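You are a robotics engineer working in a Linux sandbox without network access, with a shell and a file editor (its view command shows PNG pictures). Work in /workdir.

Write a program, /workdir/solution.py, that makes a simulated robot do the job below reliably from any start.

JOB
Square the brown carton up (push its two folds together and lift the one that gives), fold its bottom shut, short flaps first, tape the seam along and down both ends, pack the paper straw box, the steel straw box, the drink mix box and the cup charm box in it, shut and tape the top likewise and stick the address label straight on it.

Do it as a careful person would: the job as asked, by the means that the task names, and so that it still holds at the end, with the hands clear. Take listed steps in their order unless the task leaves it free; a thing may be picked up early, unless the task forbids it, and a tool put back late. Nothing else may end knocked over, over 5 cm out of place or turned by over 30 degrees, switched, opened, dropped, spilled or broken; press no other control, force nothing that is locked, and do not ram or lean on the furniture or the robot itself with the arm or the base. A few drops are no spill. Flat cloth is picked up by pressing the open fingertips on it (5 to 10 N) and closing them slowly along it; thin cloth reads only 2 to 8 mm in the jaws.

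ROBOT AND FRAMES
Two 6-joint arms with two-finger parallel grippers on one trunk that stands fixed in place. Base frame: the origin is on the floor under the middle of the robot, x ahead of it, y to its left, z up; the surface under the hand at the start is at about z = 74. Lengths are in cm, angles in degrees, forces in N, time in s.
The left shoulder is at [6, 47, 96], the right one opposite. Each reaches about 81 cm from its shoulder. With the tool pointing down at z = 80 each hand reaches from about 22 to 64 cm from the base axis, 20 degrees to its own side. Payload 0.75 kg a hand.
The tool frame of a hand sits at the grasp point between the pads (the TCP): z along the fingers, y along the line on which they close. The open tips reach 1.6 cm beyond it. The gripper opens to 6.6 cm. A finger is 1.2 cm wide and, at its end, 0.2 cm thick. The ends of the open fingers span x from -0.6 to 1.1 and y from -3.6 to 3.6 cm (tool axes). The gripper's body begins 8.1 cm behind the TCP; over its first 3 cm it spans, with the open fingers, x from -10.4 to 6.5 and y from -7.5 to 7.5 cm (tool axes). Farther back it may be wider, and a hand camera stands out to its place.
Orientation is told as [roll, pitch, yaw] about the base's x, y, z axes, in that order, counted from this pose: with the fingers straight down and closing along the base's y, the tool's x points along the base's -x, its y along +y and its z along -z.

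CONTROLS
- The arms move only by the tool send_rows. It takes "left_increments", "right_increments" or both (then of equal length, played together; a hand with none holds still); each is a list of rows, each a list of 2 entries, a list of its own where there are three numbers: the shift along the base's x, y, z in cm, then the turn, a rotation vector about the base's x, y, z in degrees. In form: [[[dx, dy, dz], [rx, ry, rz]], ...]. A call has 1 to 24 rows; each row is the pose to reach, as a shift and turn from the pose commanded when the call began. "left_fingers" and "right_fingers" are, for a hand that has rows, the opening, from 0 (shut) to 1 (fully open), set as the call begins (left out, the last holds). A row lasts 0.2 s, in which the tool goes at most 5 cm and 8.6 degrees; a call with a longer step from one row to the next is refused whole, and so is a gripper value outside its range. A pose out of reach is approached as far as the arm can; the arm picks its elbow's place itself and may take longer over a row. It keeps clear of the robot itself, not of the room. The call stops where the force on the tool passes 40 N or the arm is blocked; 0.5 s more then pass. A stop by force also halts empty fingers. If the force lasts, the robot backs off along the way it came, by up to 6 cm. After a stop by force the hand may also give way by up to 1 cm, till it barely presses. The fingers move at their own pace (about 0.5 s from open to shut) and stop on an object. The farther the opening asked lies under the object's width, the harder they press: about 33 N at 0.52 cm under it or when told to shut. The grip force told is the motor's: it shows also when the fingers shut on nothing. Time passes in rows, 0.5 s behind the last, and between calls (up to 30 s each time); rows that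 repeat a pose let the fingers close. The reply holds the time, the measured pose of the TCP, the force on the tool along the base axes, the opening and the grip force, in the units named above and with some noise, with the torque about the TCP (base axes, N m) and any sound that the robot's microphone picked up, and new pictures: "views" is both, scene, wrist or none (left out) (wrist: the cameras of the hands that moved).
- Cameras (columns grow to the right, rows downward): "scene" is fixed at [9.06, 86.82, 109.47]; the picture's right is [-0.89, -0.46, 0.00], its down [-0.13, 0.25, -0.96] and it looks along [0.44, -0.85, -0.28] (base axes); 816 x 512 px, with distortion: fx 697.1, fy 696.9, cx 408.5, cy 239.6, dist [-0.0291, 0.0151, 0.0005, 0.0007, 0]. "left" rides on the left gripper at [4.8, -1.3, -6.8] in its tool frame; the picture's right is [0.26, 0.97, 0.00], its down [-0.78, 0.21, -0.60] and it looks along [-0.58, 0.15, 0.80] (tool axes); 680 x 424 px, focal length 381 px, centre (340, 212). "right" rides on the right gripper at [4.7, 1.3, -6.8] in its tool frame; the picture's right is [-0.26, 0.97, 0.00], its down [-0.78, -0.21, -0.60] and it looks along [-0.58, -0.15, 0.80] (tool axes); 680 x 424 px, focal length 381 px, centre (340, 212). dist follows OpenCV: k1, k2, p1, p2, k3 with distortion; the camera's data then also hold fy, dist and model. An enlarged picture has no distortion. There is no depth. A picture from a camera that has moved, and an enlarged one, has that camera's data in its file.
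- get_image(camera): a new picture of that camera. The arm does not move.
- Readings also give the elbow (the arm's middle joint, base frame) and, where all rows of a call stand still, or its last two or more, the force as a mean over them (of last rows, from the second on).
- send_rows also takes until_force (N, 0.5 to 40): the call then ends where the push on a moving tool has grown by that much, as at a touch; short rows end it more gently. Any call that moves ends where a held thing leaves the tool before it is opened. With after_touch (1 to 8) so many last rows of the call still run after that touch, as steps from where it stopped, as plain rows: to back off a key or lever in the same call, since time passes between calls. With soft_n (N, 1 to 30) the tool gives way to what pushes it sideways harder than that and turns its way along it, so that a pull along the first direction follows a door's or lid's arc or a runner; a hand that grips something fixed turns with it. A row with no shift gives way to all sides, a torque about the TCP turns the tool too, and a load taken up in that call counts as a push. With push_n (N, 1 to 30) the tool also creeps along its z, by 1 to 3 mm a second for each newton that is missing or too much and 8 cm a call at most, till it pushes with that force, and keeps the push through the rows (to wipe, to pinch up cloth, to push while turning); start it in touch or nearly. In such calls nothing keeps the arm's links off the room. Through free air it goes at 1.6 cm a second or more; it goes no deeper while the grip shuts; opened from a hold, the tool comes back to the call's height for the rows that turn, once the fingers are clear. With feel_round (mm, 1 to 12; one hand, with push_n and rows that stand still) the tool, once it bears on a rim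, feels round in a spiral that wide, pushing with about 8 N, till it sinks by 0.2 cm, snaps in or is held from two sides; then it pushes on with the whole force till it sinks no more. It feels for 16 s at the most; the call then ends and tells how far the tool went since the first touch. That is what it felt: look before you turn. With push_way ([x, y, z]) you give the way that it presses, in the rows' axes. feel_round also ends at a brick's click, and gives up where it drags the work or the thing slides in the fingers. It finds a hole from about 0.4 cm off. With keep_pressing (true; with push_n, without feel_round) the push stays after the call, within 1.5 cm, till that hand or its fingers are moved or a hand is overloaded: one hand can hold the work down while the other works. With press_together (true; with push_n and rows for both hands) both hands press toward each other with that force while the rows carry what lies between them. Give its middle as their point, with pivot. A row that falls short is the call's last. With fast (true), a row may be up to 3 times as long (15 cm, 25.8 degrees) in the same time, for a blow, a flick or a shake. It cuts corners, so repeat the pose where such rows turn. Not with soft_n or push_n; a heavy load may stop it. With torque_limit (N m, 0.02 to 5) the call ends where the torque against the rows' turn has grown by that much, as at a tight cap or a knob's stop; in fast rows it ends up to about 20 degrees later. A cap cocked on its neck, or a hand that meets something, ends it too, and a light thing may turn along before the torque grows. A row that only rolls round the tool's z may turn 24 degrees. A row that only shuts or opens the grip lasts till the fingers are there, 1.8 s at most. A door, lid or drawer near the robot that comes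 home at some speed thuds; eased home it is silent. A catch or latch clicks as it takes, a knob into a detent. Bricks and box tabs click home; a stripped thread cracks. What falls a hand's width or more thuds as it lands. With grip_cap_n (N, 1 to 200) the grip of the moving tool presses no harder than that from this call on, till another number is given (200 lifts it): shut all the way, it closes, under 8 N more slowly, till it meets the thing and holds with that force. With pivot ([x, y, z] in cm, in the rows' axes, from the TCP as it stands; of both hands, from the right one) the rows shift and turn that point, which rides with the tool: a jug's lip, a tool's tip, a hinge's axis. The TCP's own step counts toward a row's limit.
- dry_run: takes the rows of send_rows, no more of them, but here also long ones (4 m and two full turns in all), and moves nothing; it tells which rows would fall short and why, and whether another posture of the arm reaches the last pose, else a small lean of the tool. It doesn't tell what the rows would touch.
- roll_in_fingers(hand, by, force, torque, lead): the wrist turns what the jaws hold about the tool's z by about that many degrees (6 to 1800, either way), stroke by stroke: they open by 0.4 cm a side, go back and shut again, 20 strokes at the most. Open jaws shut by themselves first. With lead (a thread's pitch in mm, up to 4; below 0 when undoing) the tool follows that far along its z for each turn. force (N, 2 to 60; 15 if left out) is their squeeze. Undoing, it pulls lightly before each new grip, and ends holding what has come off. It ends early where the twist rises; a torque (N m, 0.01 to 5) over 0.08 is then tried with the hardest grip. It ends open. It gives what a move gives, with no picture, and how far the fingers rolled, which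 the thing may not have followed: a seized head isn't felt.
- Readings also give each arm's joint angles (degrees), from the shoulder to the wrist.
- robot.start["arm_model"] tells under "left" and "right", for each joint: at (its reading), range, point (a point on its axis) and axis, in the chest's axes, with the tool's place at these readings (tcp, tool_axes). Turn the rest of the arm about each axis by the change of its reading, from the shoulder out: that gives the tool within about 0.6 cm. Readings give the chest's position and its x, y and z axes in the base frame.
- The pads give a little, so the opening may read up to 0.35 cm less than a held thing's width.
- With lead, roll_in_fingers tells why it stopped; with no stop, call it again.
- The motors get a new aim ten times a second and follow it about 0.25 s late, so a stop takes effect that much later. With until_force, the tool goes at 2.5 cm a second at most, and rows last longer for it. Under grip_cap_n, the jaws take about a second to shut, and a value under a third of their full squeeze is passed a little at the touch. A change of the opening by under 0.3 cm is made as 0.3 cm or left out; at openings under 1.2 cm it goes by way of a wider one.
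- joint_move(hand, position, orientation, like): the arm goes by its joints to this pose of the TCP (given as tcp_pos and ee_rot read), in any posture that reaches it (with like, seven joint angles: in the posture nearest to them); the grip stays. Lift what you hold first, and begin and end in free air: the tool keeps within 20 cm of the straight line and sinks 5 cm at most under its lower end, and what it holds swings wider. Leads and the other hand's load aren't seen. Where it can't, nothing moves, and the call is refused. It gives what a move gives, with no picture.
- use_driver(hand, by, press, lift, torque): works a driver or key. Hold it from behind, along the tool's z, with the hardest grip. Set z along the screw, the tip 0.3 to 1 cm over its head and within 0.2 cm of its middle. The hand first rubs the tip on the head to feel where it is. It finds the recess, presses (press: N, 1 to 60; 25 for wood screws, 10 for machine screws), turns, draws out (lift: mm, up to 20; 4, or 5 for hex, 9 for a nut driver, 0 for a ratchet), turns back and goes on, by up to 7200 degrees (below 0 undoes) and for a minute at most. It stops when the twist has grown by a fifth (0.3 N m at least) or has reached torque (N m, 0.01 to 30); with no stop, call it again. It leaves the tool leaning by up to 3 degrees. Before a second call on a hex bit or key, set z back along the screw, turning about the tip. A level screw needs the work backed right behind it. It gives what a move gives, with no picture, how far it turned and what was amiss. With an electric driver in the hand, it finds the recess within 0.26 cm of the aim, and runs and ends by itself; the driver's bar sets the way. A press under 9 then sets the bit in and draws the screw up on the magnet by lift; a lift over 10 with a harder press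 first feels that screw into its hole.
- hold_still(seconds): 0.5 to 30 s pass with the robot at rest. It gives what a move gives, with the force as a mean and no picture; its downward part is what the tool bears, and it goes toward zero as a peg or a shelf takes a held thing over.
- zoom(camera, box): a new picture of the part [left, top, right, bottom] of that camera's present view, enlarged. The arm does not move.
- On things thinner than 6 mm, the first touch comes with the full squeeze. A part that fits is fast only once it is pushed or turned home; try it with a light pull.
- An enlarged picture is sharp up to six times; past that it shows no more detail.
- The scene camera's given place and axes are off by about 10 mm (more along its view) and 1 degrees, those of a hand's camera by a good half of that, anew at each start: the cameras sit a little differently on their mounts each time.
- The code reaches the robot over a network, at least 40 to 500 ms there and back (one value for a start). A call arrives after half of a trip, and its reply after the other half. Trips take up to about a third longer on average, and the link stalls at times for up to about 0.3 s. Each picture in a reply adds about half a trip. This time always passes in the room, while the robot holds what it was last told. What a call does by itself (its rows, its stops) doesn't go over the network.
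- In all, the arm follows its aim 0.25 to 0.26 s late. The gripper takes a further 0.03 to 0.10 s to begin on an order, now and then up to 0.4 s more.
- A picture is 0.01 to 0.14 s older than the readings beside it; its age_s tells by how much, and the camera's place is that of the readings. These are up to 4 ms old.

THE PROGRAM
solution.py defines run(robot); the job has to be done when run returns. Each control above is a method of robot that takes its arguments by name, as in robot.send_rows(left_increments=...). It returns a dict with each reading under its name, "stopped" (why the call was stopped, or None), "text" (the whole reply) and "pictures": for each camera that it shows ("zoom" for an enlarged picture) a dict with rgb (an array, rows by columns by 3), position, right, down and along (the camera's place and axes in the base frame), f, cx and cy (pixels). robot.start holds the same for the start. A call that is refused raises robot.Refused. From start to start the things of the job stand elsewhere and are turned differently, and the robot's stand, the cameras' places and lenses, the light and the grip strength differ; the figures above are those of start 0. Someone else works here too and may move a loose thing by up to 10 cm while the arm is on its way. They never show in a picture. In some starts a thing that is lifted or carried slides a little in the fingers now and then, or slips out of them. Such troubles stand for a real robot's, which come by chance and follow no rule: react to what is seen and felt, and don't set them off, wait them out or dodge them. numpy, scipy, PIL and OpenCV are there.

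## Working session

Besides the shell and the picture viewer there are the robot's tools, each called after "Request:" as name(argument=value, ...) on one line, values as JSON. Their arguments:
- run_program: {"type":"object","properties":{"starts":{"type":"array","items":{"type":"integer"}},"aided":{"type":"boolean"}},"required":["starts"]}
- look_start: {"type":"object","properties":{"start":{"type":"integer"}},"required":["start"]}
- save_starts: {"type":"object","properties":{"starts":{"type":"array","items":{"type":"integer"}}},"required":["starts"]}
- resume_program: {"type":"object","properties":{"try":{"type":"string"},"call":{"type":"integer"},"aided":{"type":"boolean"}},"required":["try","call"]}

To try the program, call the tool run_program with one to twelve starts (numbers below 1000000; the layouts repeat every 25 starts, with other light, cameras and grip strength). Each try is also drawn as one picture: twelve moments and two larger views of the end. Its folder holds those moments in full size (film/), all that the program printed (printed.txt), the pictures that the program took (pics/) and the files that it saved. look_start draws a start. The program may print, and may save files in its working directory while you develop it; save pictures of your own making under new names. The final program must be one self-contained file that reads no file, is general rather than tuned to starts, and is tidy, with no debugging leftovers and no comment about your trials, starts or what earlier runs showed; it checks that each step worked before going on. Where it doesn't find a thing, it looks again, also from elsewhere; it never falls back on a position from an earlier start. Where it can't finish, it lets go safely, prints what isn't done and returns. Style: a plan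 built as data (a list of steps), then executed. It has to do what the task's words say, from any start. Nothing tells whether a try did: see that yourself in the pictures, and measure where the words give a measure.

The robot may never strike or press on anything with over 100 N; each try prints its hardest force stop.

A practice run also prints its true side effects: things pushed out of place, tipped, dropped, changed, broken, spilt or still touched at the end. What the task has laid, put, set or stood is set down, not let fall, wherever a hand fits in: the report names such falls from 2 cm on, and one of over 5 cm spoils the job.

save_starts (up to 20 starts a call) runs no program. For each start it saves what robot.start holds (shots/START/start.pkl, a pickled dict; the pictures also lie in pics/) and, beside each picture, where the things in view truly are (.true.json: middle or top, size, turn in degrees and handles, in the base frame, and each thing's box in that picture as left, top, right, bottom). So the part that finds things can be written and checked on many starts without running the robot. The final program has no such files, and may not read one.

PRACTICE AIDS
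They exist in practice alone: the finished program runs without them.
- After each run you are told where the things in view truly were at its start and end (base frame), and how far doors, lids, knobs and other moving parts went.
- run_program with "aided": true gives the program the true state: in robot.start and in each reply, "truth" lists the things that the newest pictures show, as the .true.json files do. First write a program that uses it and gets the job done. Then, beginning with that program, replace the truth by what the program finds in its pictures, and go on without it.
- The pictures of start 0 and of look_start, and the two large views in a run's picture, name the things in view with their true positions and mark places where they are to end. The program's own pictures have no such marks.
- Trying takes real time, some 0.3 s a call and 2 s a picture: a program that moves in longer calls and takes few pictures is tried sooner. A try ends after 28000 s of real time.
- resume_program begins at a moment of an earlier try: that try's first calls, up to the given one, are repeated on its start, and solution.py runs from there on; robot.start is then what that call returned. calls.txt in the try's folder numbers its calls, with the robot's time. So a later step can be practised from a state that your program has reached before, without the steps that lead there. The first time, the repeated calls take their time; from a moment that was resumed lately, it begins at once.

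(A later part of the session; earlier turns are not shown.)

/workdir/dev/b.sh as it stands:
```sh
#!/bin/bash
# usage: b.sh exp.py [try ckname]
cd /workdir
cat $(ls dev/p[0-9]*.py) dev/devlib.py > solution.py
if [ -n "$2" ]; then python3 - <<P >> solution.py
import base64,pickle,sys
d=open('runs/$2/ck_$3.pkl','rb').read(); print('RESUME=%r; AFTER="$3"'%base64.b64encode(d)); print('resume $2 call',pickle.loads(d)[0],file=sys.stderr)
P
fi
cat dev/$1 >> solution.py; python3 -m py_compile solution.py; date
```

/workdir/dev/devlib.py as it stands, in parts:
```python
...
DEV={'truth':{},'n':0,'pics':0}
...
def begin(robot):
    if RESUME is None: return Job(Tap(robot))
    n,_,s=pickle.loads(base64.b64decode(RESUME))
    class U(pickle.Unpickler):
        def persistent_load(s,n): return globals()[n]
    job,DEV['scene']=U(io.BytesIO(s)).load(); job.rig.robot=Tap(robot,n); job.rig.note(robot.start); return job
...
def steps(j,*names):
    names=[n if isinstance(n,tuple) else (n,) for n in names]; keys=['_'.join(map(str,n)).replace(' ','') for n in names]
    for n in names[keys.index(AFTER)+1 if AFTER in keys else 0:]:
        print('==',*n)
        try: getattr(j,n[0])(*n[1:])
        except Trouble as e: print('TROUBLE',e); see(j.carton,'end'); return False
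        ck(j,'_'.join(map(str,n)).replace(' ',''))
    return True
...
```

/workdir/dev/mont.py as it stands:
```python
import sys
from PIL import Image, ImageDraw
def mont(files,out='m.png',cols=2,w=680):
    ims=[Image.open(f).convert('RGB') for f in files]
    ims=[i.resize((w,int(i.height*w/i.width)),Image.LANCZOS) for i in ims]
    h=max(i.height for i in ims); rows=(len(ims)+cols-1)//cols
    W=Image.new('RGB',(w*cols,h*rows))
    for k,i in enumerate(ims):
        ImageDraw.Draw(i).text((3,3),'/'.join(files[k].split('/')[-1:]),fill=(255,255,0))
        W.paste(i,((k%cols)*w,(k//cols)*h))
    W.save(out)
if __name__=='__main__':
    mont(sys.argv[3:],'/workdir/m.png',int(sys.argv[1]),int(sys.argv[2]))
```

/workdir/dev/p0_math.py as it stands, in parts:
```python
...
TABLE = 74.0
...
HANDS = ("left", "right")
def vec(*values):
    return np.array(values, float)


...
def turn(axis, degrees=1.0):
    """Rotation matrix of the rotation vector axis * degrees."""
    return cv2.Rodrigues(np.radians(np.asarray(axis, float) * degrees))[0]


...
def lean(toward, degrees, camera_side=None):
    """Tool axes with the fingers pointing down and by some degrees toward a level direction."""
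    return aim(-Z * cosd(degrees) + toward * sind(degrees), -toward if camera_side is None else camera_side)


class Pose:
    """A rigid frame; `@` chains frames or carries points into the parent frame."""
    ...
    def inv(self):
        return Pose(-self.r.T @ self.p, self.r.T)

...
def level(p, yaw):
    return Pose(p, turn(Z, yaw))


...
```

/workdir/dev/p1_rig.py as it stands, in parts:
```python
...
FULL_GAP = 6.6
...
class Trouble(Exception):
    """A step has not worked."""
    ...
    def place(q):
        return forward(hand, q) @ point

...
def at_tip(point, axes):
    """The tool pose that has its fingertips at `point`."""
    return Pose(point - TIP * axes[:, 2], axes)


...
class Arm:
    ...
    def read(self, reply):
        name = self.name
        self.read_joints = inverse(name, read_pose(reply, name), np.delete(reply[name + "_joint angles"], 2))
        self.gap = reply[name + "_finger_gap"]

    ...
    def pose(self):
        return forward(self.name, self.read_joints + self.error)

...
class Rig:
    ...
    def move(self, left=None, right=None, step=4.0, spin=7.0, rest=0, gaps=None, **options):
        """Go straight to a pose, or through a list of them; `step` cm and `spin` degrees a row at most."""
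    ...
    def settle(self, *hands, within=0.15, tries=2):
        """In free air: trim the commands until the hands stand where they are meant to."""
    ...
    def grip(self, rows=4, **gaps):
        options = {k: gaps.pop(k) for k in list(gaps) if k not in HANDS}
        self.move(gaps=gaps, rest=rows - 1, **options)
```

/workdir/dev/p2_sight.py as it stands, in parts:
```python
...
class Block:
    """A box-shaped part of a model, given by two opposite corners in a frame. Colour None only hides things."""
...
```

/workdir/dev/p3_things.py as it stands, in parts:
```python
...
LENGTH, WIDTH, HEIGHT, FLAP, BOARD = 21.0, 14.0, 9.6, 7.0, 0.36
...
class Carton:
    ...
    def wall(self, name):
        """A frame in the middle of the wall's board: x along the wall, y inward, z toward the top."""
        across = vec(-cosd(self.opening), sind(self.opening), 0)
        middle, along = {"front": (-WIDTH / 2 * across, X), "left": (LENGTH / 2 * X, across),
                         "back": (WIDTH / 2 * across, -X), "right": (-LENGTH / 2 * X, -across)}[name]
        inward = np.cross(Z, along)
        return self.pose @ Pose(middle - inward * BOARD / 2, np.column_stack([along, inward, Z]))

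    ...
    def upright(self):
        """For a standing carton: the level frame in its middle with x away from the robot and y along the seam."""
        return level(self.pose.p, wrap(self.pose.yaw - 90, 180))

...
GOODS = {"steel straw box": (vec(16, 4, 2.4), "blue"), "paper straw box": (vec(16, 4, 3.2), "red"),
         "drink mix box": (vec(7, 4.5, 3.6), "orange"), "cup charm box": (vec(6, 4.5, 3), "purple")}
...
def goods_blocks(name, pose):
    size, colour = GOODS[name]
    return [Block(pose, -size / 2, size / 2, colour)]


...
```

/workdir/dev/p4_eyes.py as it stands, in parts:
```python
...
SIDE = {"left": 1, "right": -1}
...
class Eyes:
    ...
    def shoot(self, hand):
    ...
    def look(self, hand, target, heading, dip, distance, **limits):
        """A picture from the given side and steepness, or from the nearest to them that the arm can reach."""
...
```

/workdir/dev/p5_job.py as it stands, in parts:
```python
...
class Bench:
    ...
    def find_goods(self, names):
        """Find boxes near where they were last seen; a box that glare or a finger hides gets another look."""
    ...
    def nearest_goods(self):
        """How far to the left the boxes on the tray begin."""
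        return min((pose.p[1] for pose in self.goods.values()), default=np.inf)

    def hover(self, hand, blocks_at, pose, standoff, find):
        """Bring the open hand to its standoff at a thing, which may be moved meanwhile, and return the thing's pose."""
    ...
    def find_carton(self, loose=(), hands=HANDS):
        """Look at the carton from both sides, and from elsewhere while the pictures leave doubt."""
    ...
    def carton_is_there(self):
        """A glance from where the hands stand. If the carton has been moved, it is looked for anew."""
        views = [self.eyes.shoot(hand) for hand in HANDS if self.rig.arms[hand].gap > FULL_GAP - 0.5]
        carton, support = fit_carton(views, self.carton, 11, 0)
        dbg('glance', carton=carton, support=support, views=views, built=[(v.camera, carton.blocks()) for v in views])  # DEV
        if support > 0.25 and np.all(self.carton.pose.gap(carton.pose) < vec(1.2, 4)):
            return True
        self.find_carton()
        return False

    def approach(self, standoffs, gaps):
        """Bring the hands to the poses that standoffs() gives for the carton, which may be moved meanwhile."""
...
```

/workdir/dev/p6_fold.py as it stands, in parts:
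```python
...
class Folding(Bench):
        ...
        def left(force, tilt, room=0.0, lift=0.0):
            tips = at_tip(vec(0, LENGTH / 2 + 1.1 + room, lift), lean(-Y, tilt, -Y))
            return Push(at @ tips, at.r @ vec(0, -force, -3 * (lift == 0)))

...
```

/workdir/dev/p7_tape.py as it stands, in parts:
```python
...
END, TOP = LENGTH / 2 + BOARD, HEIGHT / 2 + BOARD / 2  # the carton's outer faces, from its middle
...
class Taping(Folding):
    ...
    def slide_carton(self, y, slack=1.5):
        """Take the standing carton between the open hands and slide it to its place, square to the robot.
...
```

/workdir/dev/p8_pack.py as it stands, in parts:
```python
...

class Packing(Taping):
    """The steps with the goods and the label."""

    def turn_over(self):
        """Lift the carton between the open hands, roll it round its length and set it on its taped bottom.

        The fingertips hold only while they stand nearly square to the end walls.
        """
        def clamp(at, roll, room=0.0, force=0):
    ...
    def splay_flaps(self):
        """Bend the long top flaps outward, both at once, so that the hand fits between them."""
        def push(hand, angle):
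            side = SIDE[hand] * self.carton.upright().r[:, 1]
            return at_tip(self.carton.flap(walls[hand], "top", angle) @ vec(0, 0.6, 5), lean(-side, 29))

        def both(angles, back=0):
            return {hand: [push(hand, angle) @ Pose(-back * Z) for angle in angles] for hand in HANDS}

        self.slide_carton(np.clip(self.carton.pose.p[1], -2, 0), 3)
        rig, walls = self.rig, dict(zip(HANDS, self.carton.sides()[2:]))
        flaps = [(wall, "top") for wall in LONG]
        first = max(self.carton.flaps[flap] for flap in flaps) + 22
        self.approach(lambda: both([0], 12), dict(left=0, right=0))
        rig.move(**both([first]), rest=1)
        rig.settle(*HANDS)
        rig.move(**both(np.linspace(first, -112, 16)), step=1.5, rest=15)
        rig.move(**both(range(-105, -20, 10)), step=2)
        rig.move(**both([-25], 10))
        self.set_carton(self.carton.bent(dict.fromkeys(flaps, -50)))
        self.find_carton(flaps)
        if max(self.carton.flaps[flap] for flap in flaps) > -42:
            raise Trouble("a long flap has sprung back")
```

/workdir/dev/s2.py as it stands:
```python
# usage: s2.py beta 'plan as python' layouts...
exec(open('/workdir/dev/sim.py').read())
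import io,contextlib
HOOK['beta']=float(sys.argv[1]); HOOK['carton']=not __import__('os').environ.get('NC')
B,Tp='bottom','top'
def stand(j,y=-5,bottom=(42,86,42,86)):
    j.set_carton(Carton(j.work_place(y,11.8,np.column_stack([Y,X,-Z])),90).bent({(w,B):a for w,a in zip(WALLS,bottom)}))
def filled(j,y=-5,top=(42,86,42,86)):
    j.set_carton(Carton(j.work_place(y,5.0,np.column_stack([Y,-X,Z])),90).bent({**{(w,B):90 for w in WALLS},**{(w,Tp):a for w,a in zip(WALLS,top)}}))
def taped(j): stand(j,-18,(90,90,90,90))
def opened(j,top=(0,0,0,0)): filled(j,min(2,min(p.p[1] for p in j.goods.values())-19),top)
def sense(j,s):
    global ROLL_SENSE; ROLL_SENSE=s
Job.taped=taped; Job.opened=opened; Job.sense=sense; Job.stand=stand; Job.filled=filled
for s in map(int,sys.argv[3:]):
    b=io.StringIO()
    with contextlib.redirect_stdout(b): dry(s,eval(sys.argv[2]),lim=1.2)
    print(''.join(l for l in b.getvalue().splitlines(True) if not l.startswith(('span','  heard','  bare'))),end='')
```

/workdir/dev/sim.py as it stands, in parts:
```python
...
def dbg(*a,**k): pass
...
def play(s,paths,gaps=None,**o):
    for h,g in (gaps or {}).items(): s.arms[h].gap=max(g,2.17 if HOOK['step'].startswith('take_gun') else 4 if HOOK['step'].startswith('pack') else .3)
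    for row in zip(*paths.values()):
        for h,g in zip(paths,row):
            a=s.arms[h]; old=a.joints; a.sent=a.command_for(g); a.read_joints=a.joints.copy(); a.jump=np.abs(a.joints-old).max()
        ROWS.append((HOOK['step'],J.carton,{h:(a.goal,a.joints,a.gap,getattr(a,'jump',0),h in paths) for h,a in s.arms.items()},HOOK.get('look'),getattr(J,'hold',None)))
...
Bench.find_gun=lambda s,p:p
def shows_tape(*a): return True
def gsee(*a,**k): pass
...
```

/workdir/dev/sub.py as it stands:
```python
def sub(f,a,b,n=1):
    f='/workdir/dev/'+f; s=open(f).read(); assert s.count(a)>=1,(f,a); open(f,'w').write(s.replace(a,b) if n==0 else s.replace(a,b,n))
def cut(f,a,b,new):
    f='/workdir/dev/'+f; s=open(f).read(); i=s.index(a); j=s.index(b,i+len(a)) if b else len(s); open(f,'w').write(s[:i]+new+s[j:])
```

View /workdir/m.png

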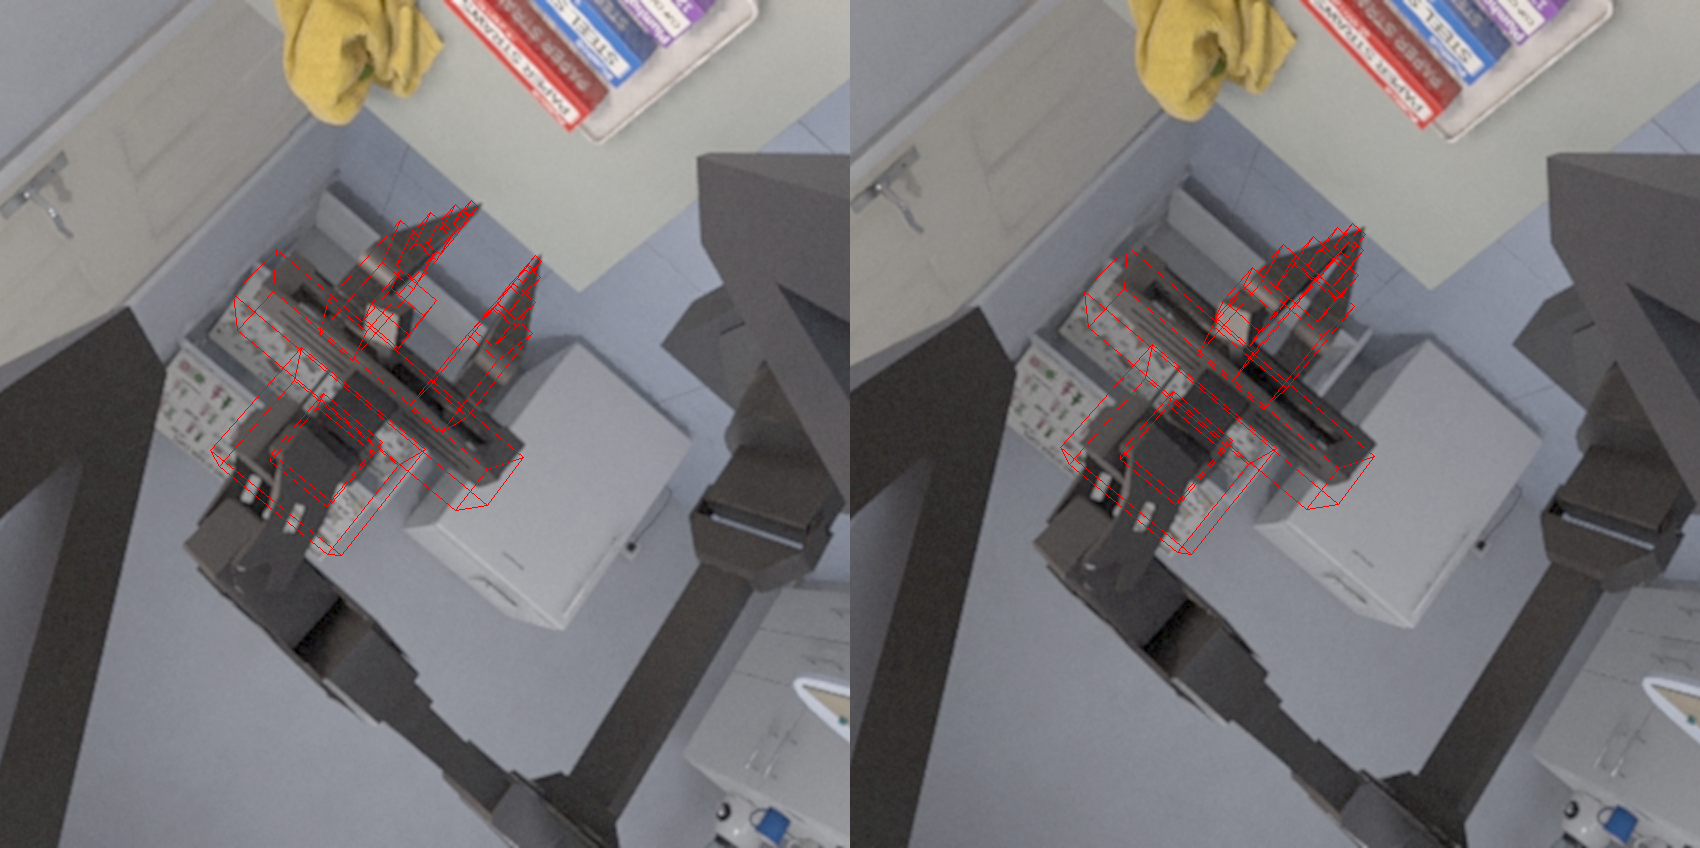

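```bash
cd /workdir; cat > /tmp/ed.py <<'E'
exec(open('/workdir/dev/sub.py').read())
sub('p8_pack.py','''        self.approach(lambda: both([0], 12), dict(left=0, right=0))
''','''        self.approach(lambda: {hand: self.carton.upright() @ at_tip(vec(0, 11 * side, 19), lean(-side * Y, 0)) for hand, side in SIDE.items()},
                      dict(left=0, right=0))
        rig.move(**both([first], 8))
''')
sub('p8_pack.py','''class Packing(Taping):''','''# Where each box goes, across and along the carton, and the box that it lies on.
STOWAGE = {"paper straw box": (-2.7, 0, None), "steel straw box": (2.7, 0, None),
           "drink mix box": (2.6, -4, "steel straw box"), "cup charm box": (-2.6, 1.3, "paper straw box")}
CARTON_FLOOR = TABLE + 0.72


class Packing(Taping):''')
open('/workdir/dev/p8_pack.py','a').write('''
    def pack(self, name):
        """Set a box into the carton, rolled a little toward the middle so that the hand clears the wall."""
        def find(_):
            self.find_goods([name])
            return self.goods[name]

        def stowed(height=0.0):
            rolled = self.carton.upright() @ Pose((across, along, floor + size[2] / 2 + 0.3 - self.carton.pose.p[2]),
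                                                  turn(Y, -9 * np.sign(across)) @ turn(Z, -90))
            return rolled @ Pose(height * Z) @ grasp

        rig, size, (across, along, under) = self.rig, GOODS[name][0], STOWAGE[name]
        floor = CARTON_FLOOR + (GOODS[under][0][2] if under else 0)
        grasp = at_tip((size[2] / 2 - 1.5) * Z, lean(X, 11))
        self.eyes.look("right", self.carton.pose.p, 55, 52, 48)
        box = self.goods[name] = self.hover("left", partial(goods_blocks, name), self.goods[name], lambda at: at @ grasp + 13 * Z, find)
        rig.move(left=box @ grasp + 3.5 * Z, rest=1, gaps=dict(left=size[1] + 1.9))
        rig.settle("left")
        rig.move(left=box @ grasp, step=1.5, rest=1)
        rig.grip(rows=8, left=0, grip_cap_n=12)
        if abs(rig.left.gap - size[1]) > 0.6:
            raise Trouble(f"the {name} is not between the fingers")
        over = TABLE + 19 - floor
        rig.move(left=[rig.left.goal + 5 * Z, Pose((*rig.left.goal.p[:2], stowed(over).p[2]), rig.left.goal.r), stowed(over)], step=3, rest=1)
        if not self.carton_is_there():
            rig.move(left=stowed(over), step=3, rest=1)
        rig.move(left=stowed(4), step=2, rest=1)
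        rig.settle("left")
        rig.move(left=stowed(), step=1, rest=1)
        print('  gap', rig.left.gap, (rig.left.pose.p - stowed().p).round(1))  # DEV
        rig.grip(left=size[1] + 0.6, grip_cap_n=200)
        rig.move(left=[stowed(2), stowed(over - 2)], step=2, rest=1)
        del self.goods[name]
        self.check_packed(name, stowed() @ grasp.inv())

    def check_packed(self, name, near):
        def blocks(pose):
            return goods_blocks(name, pose) + [Block(part.pose, -part.half, part.half, None) for part in self.carton.blocks()]

        near = level(near.p - 0.3 * Z, near.yaw)
        for sight in [(-90, 80, 32), (-60, 68, 34), (-120, 68, 34)]:
            view = self.eyes.look("left", near.p, *sight)
            found, _, support = place([view], blocks, near)
            dbg(name, pose=found, support=support, views=[view], built=[(view.camera, blocks(found))])  # DEV
            if support > 0.3:
                return
        raise Trouble(f"the {name} is not seen in the carton")
''')
sub('p5_job.py','''        views = [self.eyes.shoot(hand) for hand in HANDS if self.rig.arms[hand].gap > FULL_GAP - 0.5]
''','''        free = [hand for hand in HANDS if self.rig.arms[hand].gap > FULL_GAP - 0.5]
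        views = [self.eyes.shoot(hand) for hand in free]
''')
sub('p5_job.py','''        self.find_carton()
        return False''','''        self.find_carton(hands=free)
        return False''')
sub('sim.py',"def shows_tape","Packing.check_packed=lambda s,n,near:s.eyes.look('left',near.p,-90,80,32)\ndef shows_tape")
sub('sim.py',"4 if HOOK['step'].startswith('pack')","4.2 if HOOK['step'].startswith('pack')")
sub('s2.py',"def opened(j,top=(0,0,0,0)): filled(j,min(2,min(p.p[1] for p in j.goods.values())-19),top)","def opened(j,top=(0,0,0,0)): filled(j,np.clip(j.nearest_goods()-28,-2,0),top)")
E
python3 /tmp/ed.py; python3 dev/s2.py 112 "[('opened',(-52,0,-52,0)),('pack','paper straw box'),('pack','steel straw box'),('pack','drink mix box'),('pack','cup charm box')]" 0 6 16 20 | cut -c1-260
```

```text
  gap 4.2 [0. 0. 0.]
  gap 4.2 [ 0. -0.  0.]
  gap 4.2 [-0. -0.  0.]
  gap 4.2 [ 0.  0. -0.]
0 rows 503 flips [] 
    pack_paperstrawbox: l.finger/paper:0.1@39 l.tip/paper:0.1@39 l.tip/tray:0.8@36 l.reach:1.0@68 l.rail/c.front.top:1.0@84 l.rail/c.front:1.1@84 
    pack_steelstrawbox: l.tip/tray:-0.0@48 l.finger/steel:0.1@48 l.tip/steel:0.1@48 l.rail/c.front.top:0.5@90 l.finger/tray:0.9@48 l.rail/c.back:0.9@90 
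    pack_drinkmixbox: l.tip/drink:-0.2@54 l.finger/drink:-0.2@54 l.tip/tray:1.2@51 
    pack_cupcharmbox: l.tip/cup:-0.2@48 l.finger/cup:-0.2@48 l.tip/tray:0.6@45
  gap 4.2 [0. 0. 0.]
  gap 4.2 [-0.  0. -0.]
  gap 4.2 [0. 0. 0.]
  gap 4.2 [-0.  0. -0.]
6 rows 492 flips [] 
    pack_paperstrawbox: l.finger/paper:0.1@35 l.tip/paper:0.1@35 l.tip/tray:0.8@32 l.reach:1.0@65 l.rail/c.front.top:1.0@80 l.rail/c.front:1.1@80 
    pack_steelstrawbox: l.tip/tray:-0.0@44 l.finger/steel:0.1@44 l.tip/steel:0.1@44 l.rail/c.front.top:0.5@89 l.finger/tray:0.9@44 l.rail/c.back:0.9@89 
    pack_drinkmixbox: l.finger/drink:-0.2@53 l.tip/drink:-0.2@53 l.tip/tray:1.2@50 
    pack_cupcharmbox: l.finger/cup:-0.2@50 l.tip/cup:-0.2@50 l.tip/tray:0.6@50
  gap 4.2 [-0.  0.  0.]
  gap 4.2 [-0.  0.  0.]
  gap 4.2 [-0.  0. -0.]
  gap 4.2 [0. 0. 0.]
16 rows 485 flips [] 
    park: r.reach:0.8@0 
    pack_paperstrawbox: l.finger/paper:0.1@34 l.tip/paper:0.1@34 l.tip/tray:0.8@34 l.rail/c.front.top:1.0@79 l.rail/c.front:1.1@79 l.rail/c.back.top:1.2@79 
    pack_steelstrawbox: l.tip/tray:-0.0@46 l.finger/steel:0.1@46 l.tip/steel:0.1@46 l.rail/c.front.top:0.5@88 l.finger/tray:0.9@46 l.rail/c.back:0.9@88 
    pack_drinkmixbox: l.finger/drink:-0.2@51 l.tip/drink:-0.1@51 l.tip/tray:1.2@48 
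    pack_cupcharmbox: l.finger/cup:-0.2@47 l.tip/cup:-0.2@47 l.tip/tray:0.6@44
  gap 4.2 [0. 0. 0.]
  gap 4.2 [ 0. -0. -0.]
  gap 4.2 [-0. -0. -0.]
  gap 4.2 [-0.  0. -0.]
20 rows 506 flips [] 
    pack_paperstrawbox: l.jump:-28.2@64 l.joint3:-4.8@64 l.reach:-0.5@64 l.tip/paper:0.1@36 l.finger/paper:0.1@36 l.tip/tray:0.8@33 
    pack_steelstrawbox: l.tip/tray:-0.0@45 l.tip/steel:0.1@48 l.finger/steel:0.1@48 l.rail/c.front.top:0.5@90 l.finger/cup:0.7@45 l.finger/drink:0.7@45 
    pack_drinkmixbox: l.joint3:-4.8@73 l.finger/drink:-0.2@45 l.tip/drink:-0.2@45 l.reach:-0.1@73 l.tip/tray:1.2@42 
    pack_cupcharmbox: l.finger/cup:-0.2@51 l.tip/cup:-0.2@51 l.tip/tray:0.6@48 l.reach:0.7@79
```

```bash
cd /workdir; cat > /tmp/ed.py <<'E'
exec(open('/workdir/dev/sub.py').read())
cut('p8_pack.py','# Where each box goes','CARTON_FLOOR','''# Where each box goes, across and along the carton, the hand's lean, and the box that it lies on.
STOWAGE = {"paper straw box": (-2.7, 0, 11, None), "steel straw box": (2.7, 0, 11, None),
           "drink mix box": (2.6, -3.8, 18, "steel straw box"), "cup charm box": (-2.6, 1.5, 9, "paper straw box")}
''')
sub('p8_pack.py','(across, along, under) =','(across, along, tilt, under) =')
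sub('p8_pack.py','lean(X, 11))','lean(X, tilt))')
cut('p8_pack.py','        over = TABLE + 19','        rig.settle("left")\n        rig.move(left=stowed()','''        rig.move(left=[rig.left.goal + 5 * Z, Pose((*rig.left.goal.p[:2], above().p[2]), rig.left.goal.r), above()], step=3, rest=1)
        if not self.carton_is_there():
            rig.move(left=above(), step=3, rest=1)
        rig.move(left=[stowed(8), stowed(4)], step=2, rest=1)
''')
sub('p8_pack.py','[stowed(2), stowed(over - 2)], step=2','[stowed(2), stowed(8), above()], step=2')
sub('p8_pack.py','''        rig, size, (across''','''        def above():
            return self.carton.upright() @ level((-1, 1, TOP + FLAP + 2 + size[2] / 2), -90) @ grasp

        rig, size, (across''')
sub('p8_pack.py','self.slide_carton(np.clip(self.carton.pose.p[1], -2, 0), 3)','self.slide_carton(np.clip(self.nearest_goods() - 18, -2, 0), 2.5)')
sub('s2.py',"np.clip(j.nearest_goods()-28,-2,0)","np.clip(j.nearest_goods()-18,-2,0)-1")
sub('s2.py',"'  bare'","'  bare','  gap'")
E
python3 /tmp/ed.py; python3 dev/s2.py 112 "[('opened',(-52,0,-52,0)),('pack','paper straw box'),('pack','steel straw box'),('pack','drink mix box'),('pack','cup charm box')]" $(seq 0 24) | sed -E 's/l\.(tip|finger)\/(paper|steel|drink|cup|tray):[-0-9.@]* ?//g' | grep -v ": *$" | cut -c1-160 | awk '/rows/||/reach|joint|jump|:-/' ; cat > dev/e40.py <<'E'
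def run(robot):
    j=begin(robot); DEV['quiet']=0; rig=j.rig
    if not steps(j,'splay_flaps',*[('pack',n) for n in STOWAGE]): return
    v=j.eyes.look('left',j.carton.pose.p,-90,75,36); cv2.imwrite('packed.png',v.rgb[:,:,::-1])
    for n in STOWAGE: t=DEV['truth'][n]; print(n,j.carton.upright().inv()@vec(*t['centre']),t['yaw'],t['tilt'])
E
dev/b.sh e40.py 095_start6 splay_flaps
```

```text
0 rows 500 flips [] 
1 rows 498 flips [] 
2 rows 495 flips [] 
3 rows 472 flips [] 
4 rows 480 flips [] 
5 rows 495 flips [] 
6 rows 491 flips [] 
7 rows 487 flips [] 
8 rows 471 flips [] 
9 rows 471 flips [] 
10 rows 473 flips [] 
11 rows 489 flips [] 
12 rows 474 flips [] 
13 rows 474 flips [] 
14 rows 486 flips [] 
15 rows 484 flips [] 
16 rows 509 flips [] 
    park: r.reach:0.8@0 
17 rows 478 flips [] 
18 rows 496 flips [] 
19 rows 481 flips [] 
20 rows 491 flips [] 
21 rows 490 flips [] 
22 rows 492 flips [] 
23 rows 480 flips [] 
24 rows 517 flips [] 
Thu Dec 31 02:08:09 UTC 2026resume 095_start6 call 499
```

Request:
resume_program(try="095_start6", call=499, aided=true)

```text
start 6: the program ran to its end; ended at 918 s after 26 calls; force stops 0; side effects: none; picture: runs/096_start6/film.png
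truly, at the start (base frame, cm): brown carton middle [46.4, 9.2, 74.2], turned -80.0 degrees; paper straw box middle [45.8, 50.0, 76.0], turned -7.0 degrees; brown carton inside top [42.3, 8.4, 81.3], turned -80.0 degrees; steel straw box middle [44.9, 42.8, 75.6], turned -7.0 degrees; drink mix box middle [49.2, 34.8, 76.2], turned -7.0 degrees; cup charm box middle [38.9, 36.1, 75.9], turned -7.0 degrees; address label middle [54.4, -22.0, 81.5], turned -90.0 degrees; red tape gun middle [44.9, -39.5, 76.9], turned 5.0 degrees; white goods tray middle [44.9, 42.7, 74.6], turned -97.0 degrees; brown carton left bottom flap middle [37.9, 11.2, 74.8], turned to 0.0 degrees (shut 90.0, open 0.0); brown carton left wall middle [45.8, 12.6, 74.8], turned to 2.0 degrees (shut 90.0, open 0.0); brown carton front bottom flap middle [38.2, 7.7, 74.2], turned to 0.0 degrees (shut 90.0, open 0.0); brown carton left top flap middle [53.7, 14.0, 74.8], turned to 0.0 degrees (shut 90.0, open 0.0); brown carton front top flap middle [54.7, 10.6, 74.2], turned to 0.0 degrees (shut 90.0, open 0.0)
truly, at the end (base frame, cm): brown carton middle [46.2, -0.4, 79.0], turned -87.0 degrees; paper straw box middle [36.3, -1.2, 76.3], turned -86.0 degrees; brown carton inside top [39.0, -0.8, 74.8], turned -87.0 degrees; steel straw box middle [44.9, 42.8, 75.6], turned -7.0 degrees; drink mix box middle [49.2, 34.8, 76.2], turned -7.0 degrees; cup charm box middle [38.8, 36.1, 75.9], turned -7.0 degrees; address label middle [54.4, -22.0, 81.5], turned -90.0 degrees; brown carton left top flap middle [38.5, 9.9, 87.0], turned to 0.0 degrees (shut 90.0, open 0.0); brown carton front top flap middle [49.1, -0.3, 85.9], turned to -54.0 degrees (shut 90.0, open 0.0); brown carton back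 top flap middle [28.7, -1.2, 85.5], turned to -61.2 degrees (shut 90.0, open 0.0); brown carton left wall middle [38.5, 9.9, 79.0], turned to 90.1 degrees (shut 90.0, open 0.0); brown carton right top flap middle [39.5, -11.4, 87.0], turned to 0.0 degrees (shut 90.0, open 0.0); brown carton back wall middle [31.8, -1.1, 79.0], turned to 89.9 degrees (shut 90.0, open 0.0); brown carton left bottom flap middle [38.6, 6.4, 74.6], turned to 89.9 degrees (shut 90.0, open 0.0); brown carton front bottom flap middle [42.6, -0.6, 74.2], turned to 90.2 degrees (shut 90.0, open 0.0); brown carton back bottom flap middle [35.4, -0.9, 74.2], turned to 90.2 degrees (shut 90.0, open 0.0)
truly, parts that move: brown carton left bottom flap turns from 90 (shut) to 0 (open) degrees: 0 at the start, 0 to 89.9 on the way, 89.9 at the end; brown carton left wall turns from 90 (shut) to 0 (open) degrees: 2 at the start, 2 to 90.1 on the way, 90.1 at the end; brown carton front bottom flap turns from 90 (shut) to 0 (open) degrees: 0 at the start, 0 to 90.2 on the way, 90.2 at the end; brown carton left top flap turns from 90 (shut) to 0 (open) degrees: 0 at the start, 0 to 0 on the way, 0 at the end; brown carton front top flap turns from 90 (shut) to 0 (open) degrees: 0 at the start, -95 to 1 on the way, -54 at the end; brown carton right top flap turns from 90 (shut) to 0 (open) degrees: 0 at the start, 0 to 0 on the way, 0 at the end; brown carton back top flap turns from 90 (shut) to 0 (open) degrees: 0 at the start, -106.6 to 0 on the way, -61.2 at the end; brown carton right wall turns from 90 (shut) to 0 (open) degrees: 90.1 at the start, 90.1 to 90.1 on the way, 90.1 at the end
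== pack paper straw box
hover #503 sup=0.35 p=[54.6 49.3 76. ] yaw=-7.0
paper straw box #505 sup=0.89 p=[45.5 50.2 76. ] yaw=-7.1  err=[-0.3  0.2  0. ] -0.1
glance #512 sup=0.81 p=[39.3 -0.4 79. ] yaw=92 ez=1.00 o=89 b=90,90,95,90 t=-49,0,-60,0 ERR=[ 0.3  0.4 -0. ][-0.  0. -0.] o-1 ft5 bb5
  gap 3.85 [ 0.1 -0.1  0.1]
paper straw box #520 sup=0.00 p=[36.5 -1.2 76.3] yaw=-86.8  err=[0.2 0.  0. ] -0.8
paper straw box #522 sup=0.00 p=[36.9 -3.5 76.3] yaw=-85.3  err=[ 0.6 -2.3  0. ] 0.7
paper straw box #524 sup=0.00 p=[36.4 -1.6 76.3] yaw=-86.0  err=[ 0.1 -0.4  0. ] -0.0
TROUBLE the paper straw box is not seen in the carton
  true end #525 p=[39.  -0.8 79. ] yaw=93 ez=1.00 o=90 b=90,90,90,90 t=-54,0,-61,0
```

```bash
cd /workdir; ls runs/096_start6/*.jpg; python3 dev/mont.py 3 640 runs/096_start6/v05*.jpg
```

```text
runs/096_start6/v0503_001_hover.jpg
runs/096_start6/v0505_002_paper.jpg
runs/096_start6/v0512_003_glance.jpg
runs/096_start6/v0520_004_paper.jpg
runs/096_start6/v0522_005_paper.jpg
runs/096_start6/v0524_006_paper.jpg
```

View /workdir/m.png

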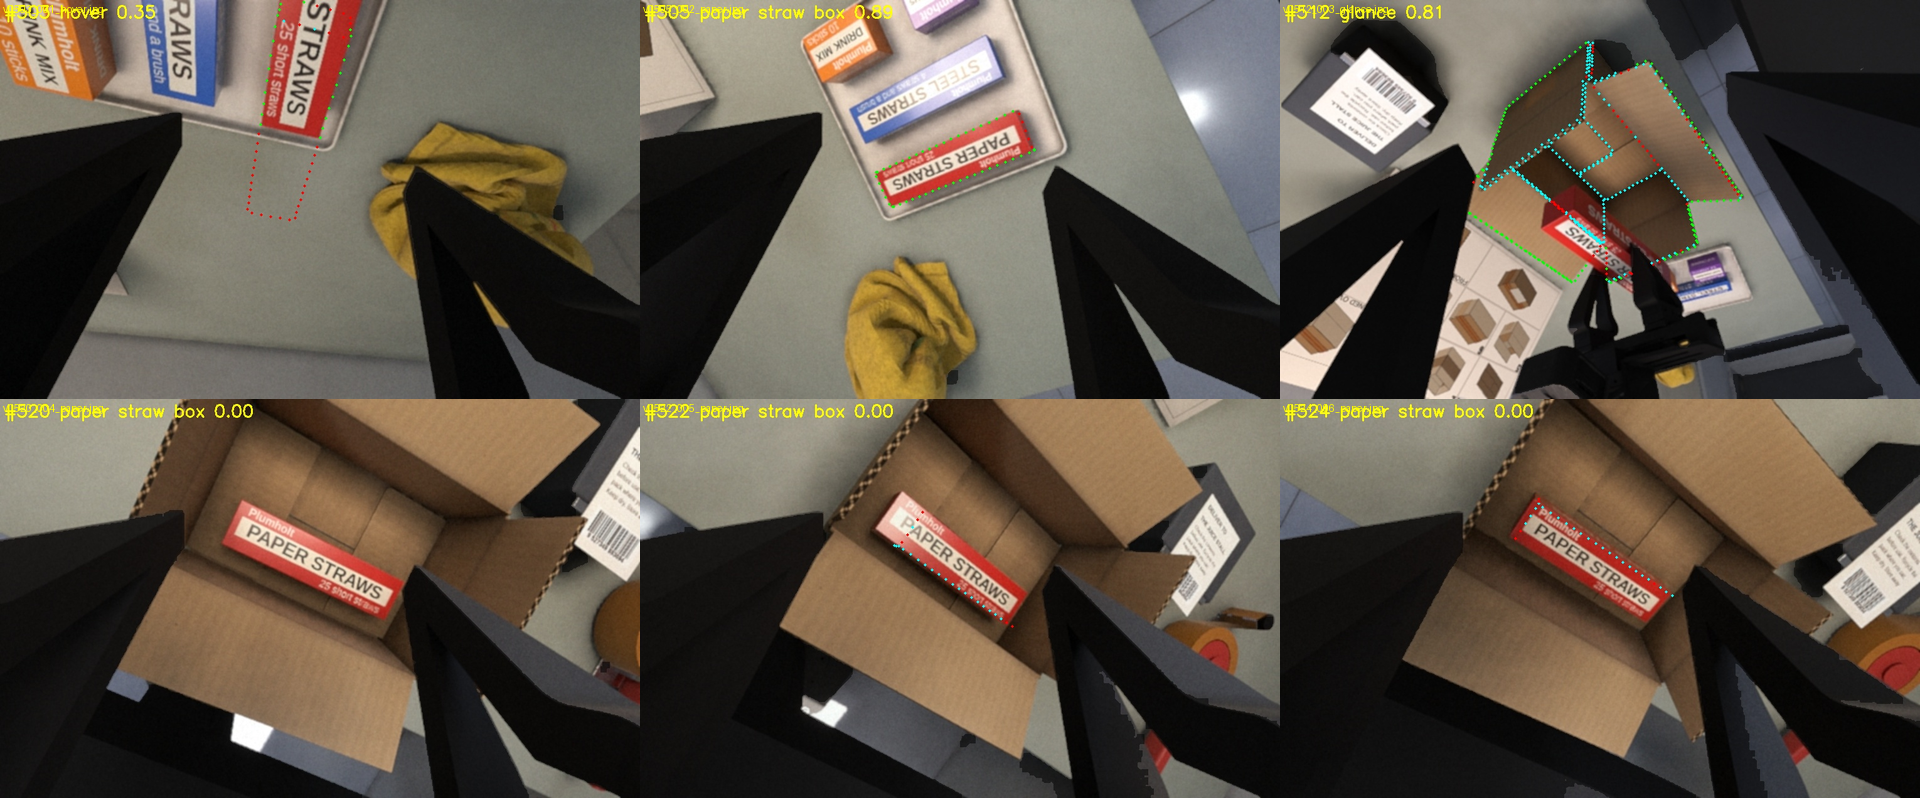

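```bash
cd /workdir; cat > /tmp/ed.py <<'E'
exec(open('/workdir/dev/sub.py').read())
sub('p8_pack.py','''        box = self.goods[name] = self.hover("left", partial(goods_blocks, name), self.goods[name], lambda at: at @ grasp + 13 * Z, find)
''','''        box = self.goods[name] = self.hover("left", partial(goods_blocks, name), self.goods[name],
                                            lambda at: at @ at_tip(vec(-7.5, 0, 13), lean(X, 0)), find)
''')
cut('p8_pack.py','        def blocks(pose):','        near = level','')
sub('p8_pack.py','place([view], blocks, near)','place([view], partial(goods_blocks, name), near)')
sub('p8_pack.py','(view.camera, blocks(found))','(view.camera, goods_blocks(name, found))')
E
python3 /tmp/ed.py; dev/b.sh e40.py 095_start6 splay_flaps
```

```text
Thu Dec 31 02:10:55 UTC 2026resume 095_start6 call 499
```

Request:
resume_program(try="095_start6", call=499, aided=true)

```text
start 6: the program ran to its end; ended at 1015 s after 71 calls; force stops 0; side effects: none; picture: runs/097_start6/film.png
truly, at the start (base frame, cm): brown carton middle [46.4, 9.2, 74.2], turned -80.0 degrees; paper straw box middle [45.8, 50.0, 76.0], turned -7.0 degrees; brown carton inside top [42.3, 8.4, 81.3], turned -80.0 degrees; steel straw box middle [44.9, 42.8, 75.6], turned -7.0 degrees; drink mix box middle [49.2, 34.8, 76.2], turned -7.0 degrees; cup charm box middle [38.9, 36.1, 75.9], turned -7.0 degrees; address label middle [54.4, -22.0, 81.5], turned -90.0 degrees; red tape gun middle [44.9, -39.5, 76.9], turned 5.0 degrees; white goods tray middle [44.9, 42.7, 74.6], turned -97.0 degrees; brown carton left bottom flap middle [37.9, 11.2, 74.8], turned to 0.0 degrees (shut 90.0, open 0.0); brown carton left wall middle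 [45.8, 12.6, 74.8], turned to 2.0 degrees (shut 90.0, open 0.0); brown carton front bottom flap middle [38.2, 7.7, 74.2], turned to 0.0 degrees (shut 90.0, open 0.0); brown carton left top flap middle [53.7, 14.0, 74.8], turned to 0.0 degrees (shut 90.0, open 0.0); brown carton front top flap middle [54.7, 10.6, 74.2], turned to 0.0 degrees (shut 90.0, open 0.0)
truly, at the end (base frame, cm): brown carton middle [46.2, -0.4, 79.0], turned -87.0 degrees; paper straw box middle [35.6, -1.0, 76.3], turned -84.0 degrees; brown carton inside top [39.0, -0.8, 74.8], turned -87.0 degrees; steel straw box middle [42.0, -0.7, 75.9], turned -86.0 degrees; drink mix box middle [41.5, -4.0, 78.9], turned -86.0 degrees; cup charm box middle [36.1, 0.5, 79.4], turned -86.0 degrees; address label middle [54.4, -22.0, 81.5], turned -90.0 degrees; brown carton left top flap middle [38.4, 9.9, 87.0], turned to 0.0 degrees (shut 90.0, open 0.0); brown carton front top flap middle [49.0, -0.3, 85.9], turned to -54.0 degrees (shut 90.0, open 0.0); brown carton back top flap middle [28.7, -1.2, 85.5], turned to -61.2 degrees (shut 90.0, open 0.0); brown carton right top flap middle [39.5, -11.4, 87.0], turned to 0.0 degrees (shut 90.0, open 0.0); brown carton left wall middle [38.4, 9.9, 79.0], turned to 90.1 degrees (shut 90.0, open 0.0); brown carton back wall middle [31.8, -1.1, 79.0], turned to 89.9 degrees (shut 90.0, open 0.0); brown carton left bottom flap middle [38.6, 6.4, 74.6], turned to 89.9 degrees (shut 90.0, open 0.0); brown carton right wall middle [39.5, -11.4, 79.0], turned to 90.1 degrees (shut 90.0, open 0.0); brown carton back bottom flap middle [35.4, -0.9, 74.2], turned to 90.2 degrees (shut 90.0, open 0.0)
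truly, parts that move: brown carton left bottom flap turns from 90 (shut) to 0 (open) degrees: 0 at the start, 0 to 89.9 on the way, 89.9 at the end; brown carton left wall turns from 90 (shut) to 0 (open) degrees: 2 at the start, 2 to 90.1 on the way, 90.1 at the end; brown carton front bottom flap turns from 90 (shut) to 0 (open) degrees: 0 at the start, 0 to 90.2 on the way, 90.2 at the end; brown carton left top flap turns from 90 (shut) to 0 (open) degrees: 0 at the start, 0 to 0 on the way, 0 at the end; brown carton front top flap turns from 90 (shut) to 0 (open) degrees: 0 at the start, -54 to 0 on the way, -54 at the end; brown carton right top flap turns from 90 (shut) to 0 (open) degrees: 0 at the start, 0 to 0 on the way, 0 at the end; brown carton back top flap turns from 90 (shut) to 0 (open) degrees: -61.2 at the start, -61.2 to -61.2 on the way, -61.2 at the end; brown carton right wall turns from 90 (shut) to 0 (open) degrees: 90.1 at the start, 90.1 to 90.1 on the way, 90.1 at the end
== pack paper straw box
hover #503 sup=0.86 p=[45.7 50.3 76. ] yaw=-7.0
glance #510 sup=0.82 p=[39.3 -0.4 79. ] yaw=93 ez=1.00 o=89 b=90,90,95,90 t=-49,0,-60,0 ERR=[ 0.3  0.4 -0. ][-0.  0. -0.] o-1 ft5 bb5
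  gap 3.85 [ 0.3 -0.1  0.2]
paper straw box #518 sup=0.68 p=[36.7 -0.7 76.3] yaw=-86.6  err=[0.3 0.3 0. ] 0.4
== pack steel straw box
hover #523 sup=0.79 p=[44.9 43.1 75.6] yaw=-6.8
glance #529 sup=0.81 p=[39.2 -0.4 79. ] yaw=93 ez=1.00 o=89 b=90,90,95,90 t=-49,0,-60,0 ERR=[ 0.2  0.3 -0. ][-0. -0.  0.] o-1 ft5
  gap 3.88 [0.3 0.  0.3]
steel straw box #535 sup=0.75 p=[42.2 -0.4 75.9] yaw=-85.8  err=[0.2 0.3 0. ] 0.2
== pack drink mix box
hover #540 sup=0.64 p=[49.3 35.2 76.2] yaw=-7.0
glance #545 sup=0.82 p=[39.2 -0.4 79. ] yaw=93 ez=1.00 o=89 b=90,90,95,90 t=-49,0,-60,0 ERR=[ 0.2  0.4 -0. ][-0.  0. -0.] o-1 ft5
  gap 4.34 [-0.1  0.1  0. ]
drink mix box #551 sup=0.38 p=[41.3 -3.7 78.9] yaw=-79.1  err=[-0.2  0.3  0. ] 6.9
== pack cup charm box
hover #556 sup=0.89 p=[38.7 36.4 75.9] yaw=-7.1
glance #561 sup=0.82 p=[39.2 -0.4 79. ] yaw=93 ez=1.00 o=89 b=90,90,95,90 t=-49,0,-60,0 ERR=[ 0.2  0.4 -0. ][-0.  0. -0.] o-1 ft5
  gap 4.38 [0. 0. 0.]
cup charm box #568 sup=0.43 p=[36.3  0.6 79.4] yaw=-86.4  err=[0.2 0.1 0. ] -0.4
paper straw box [-3.63 -0.37 -2.68] -84.0 0
steel straw box [ 2.77 -0.43 -3.08] -86.0 0
drink mix box [ 2.09 -3.7  -0.08] -86.0 0
cup charm box [-3.05  1.1   0.42] -86.0 0
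```

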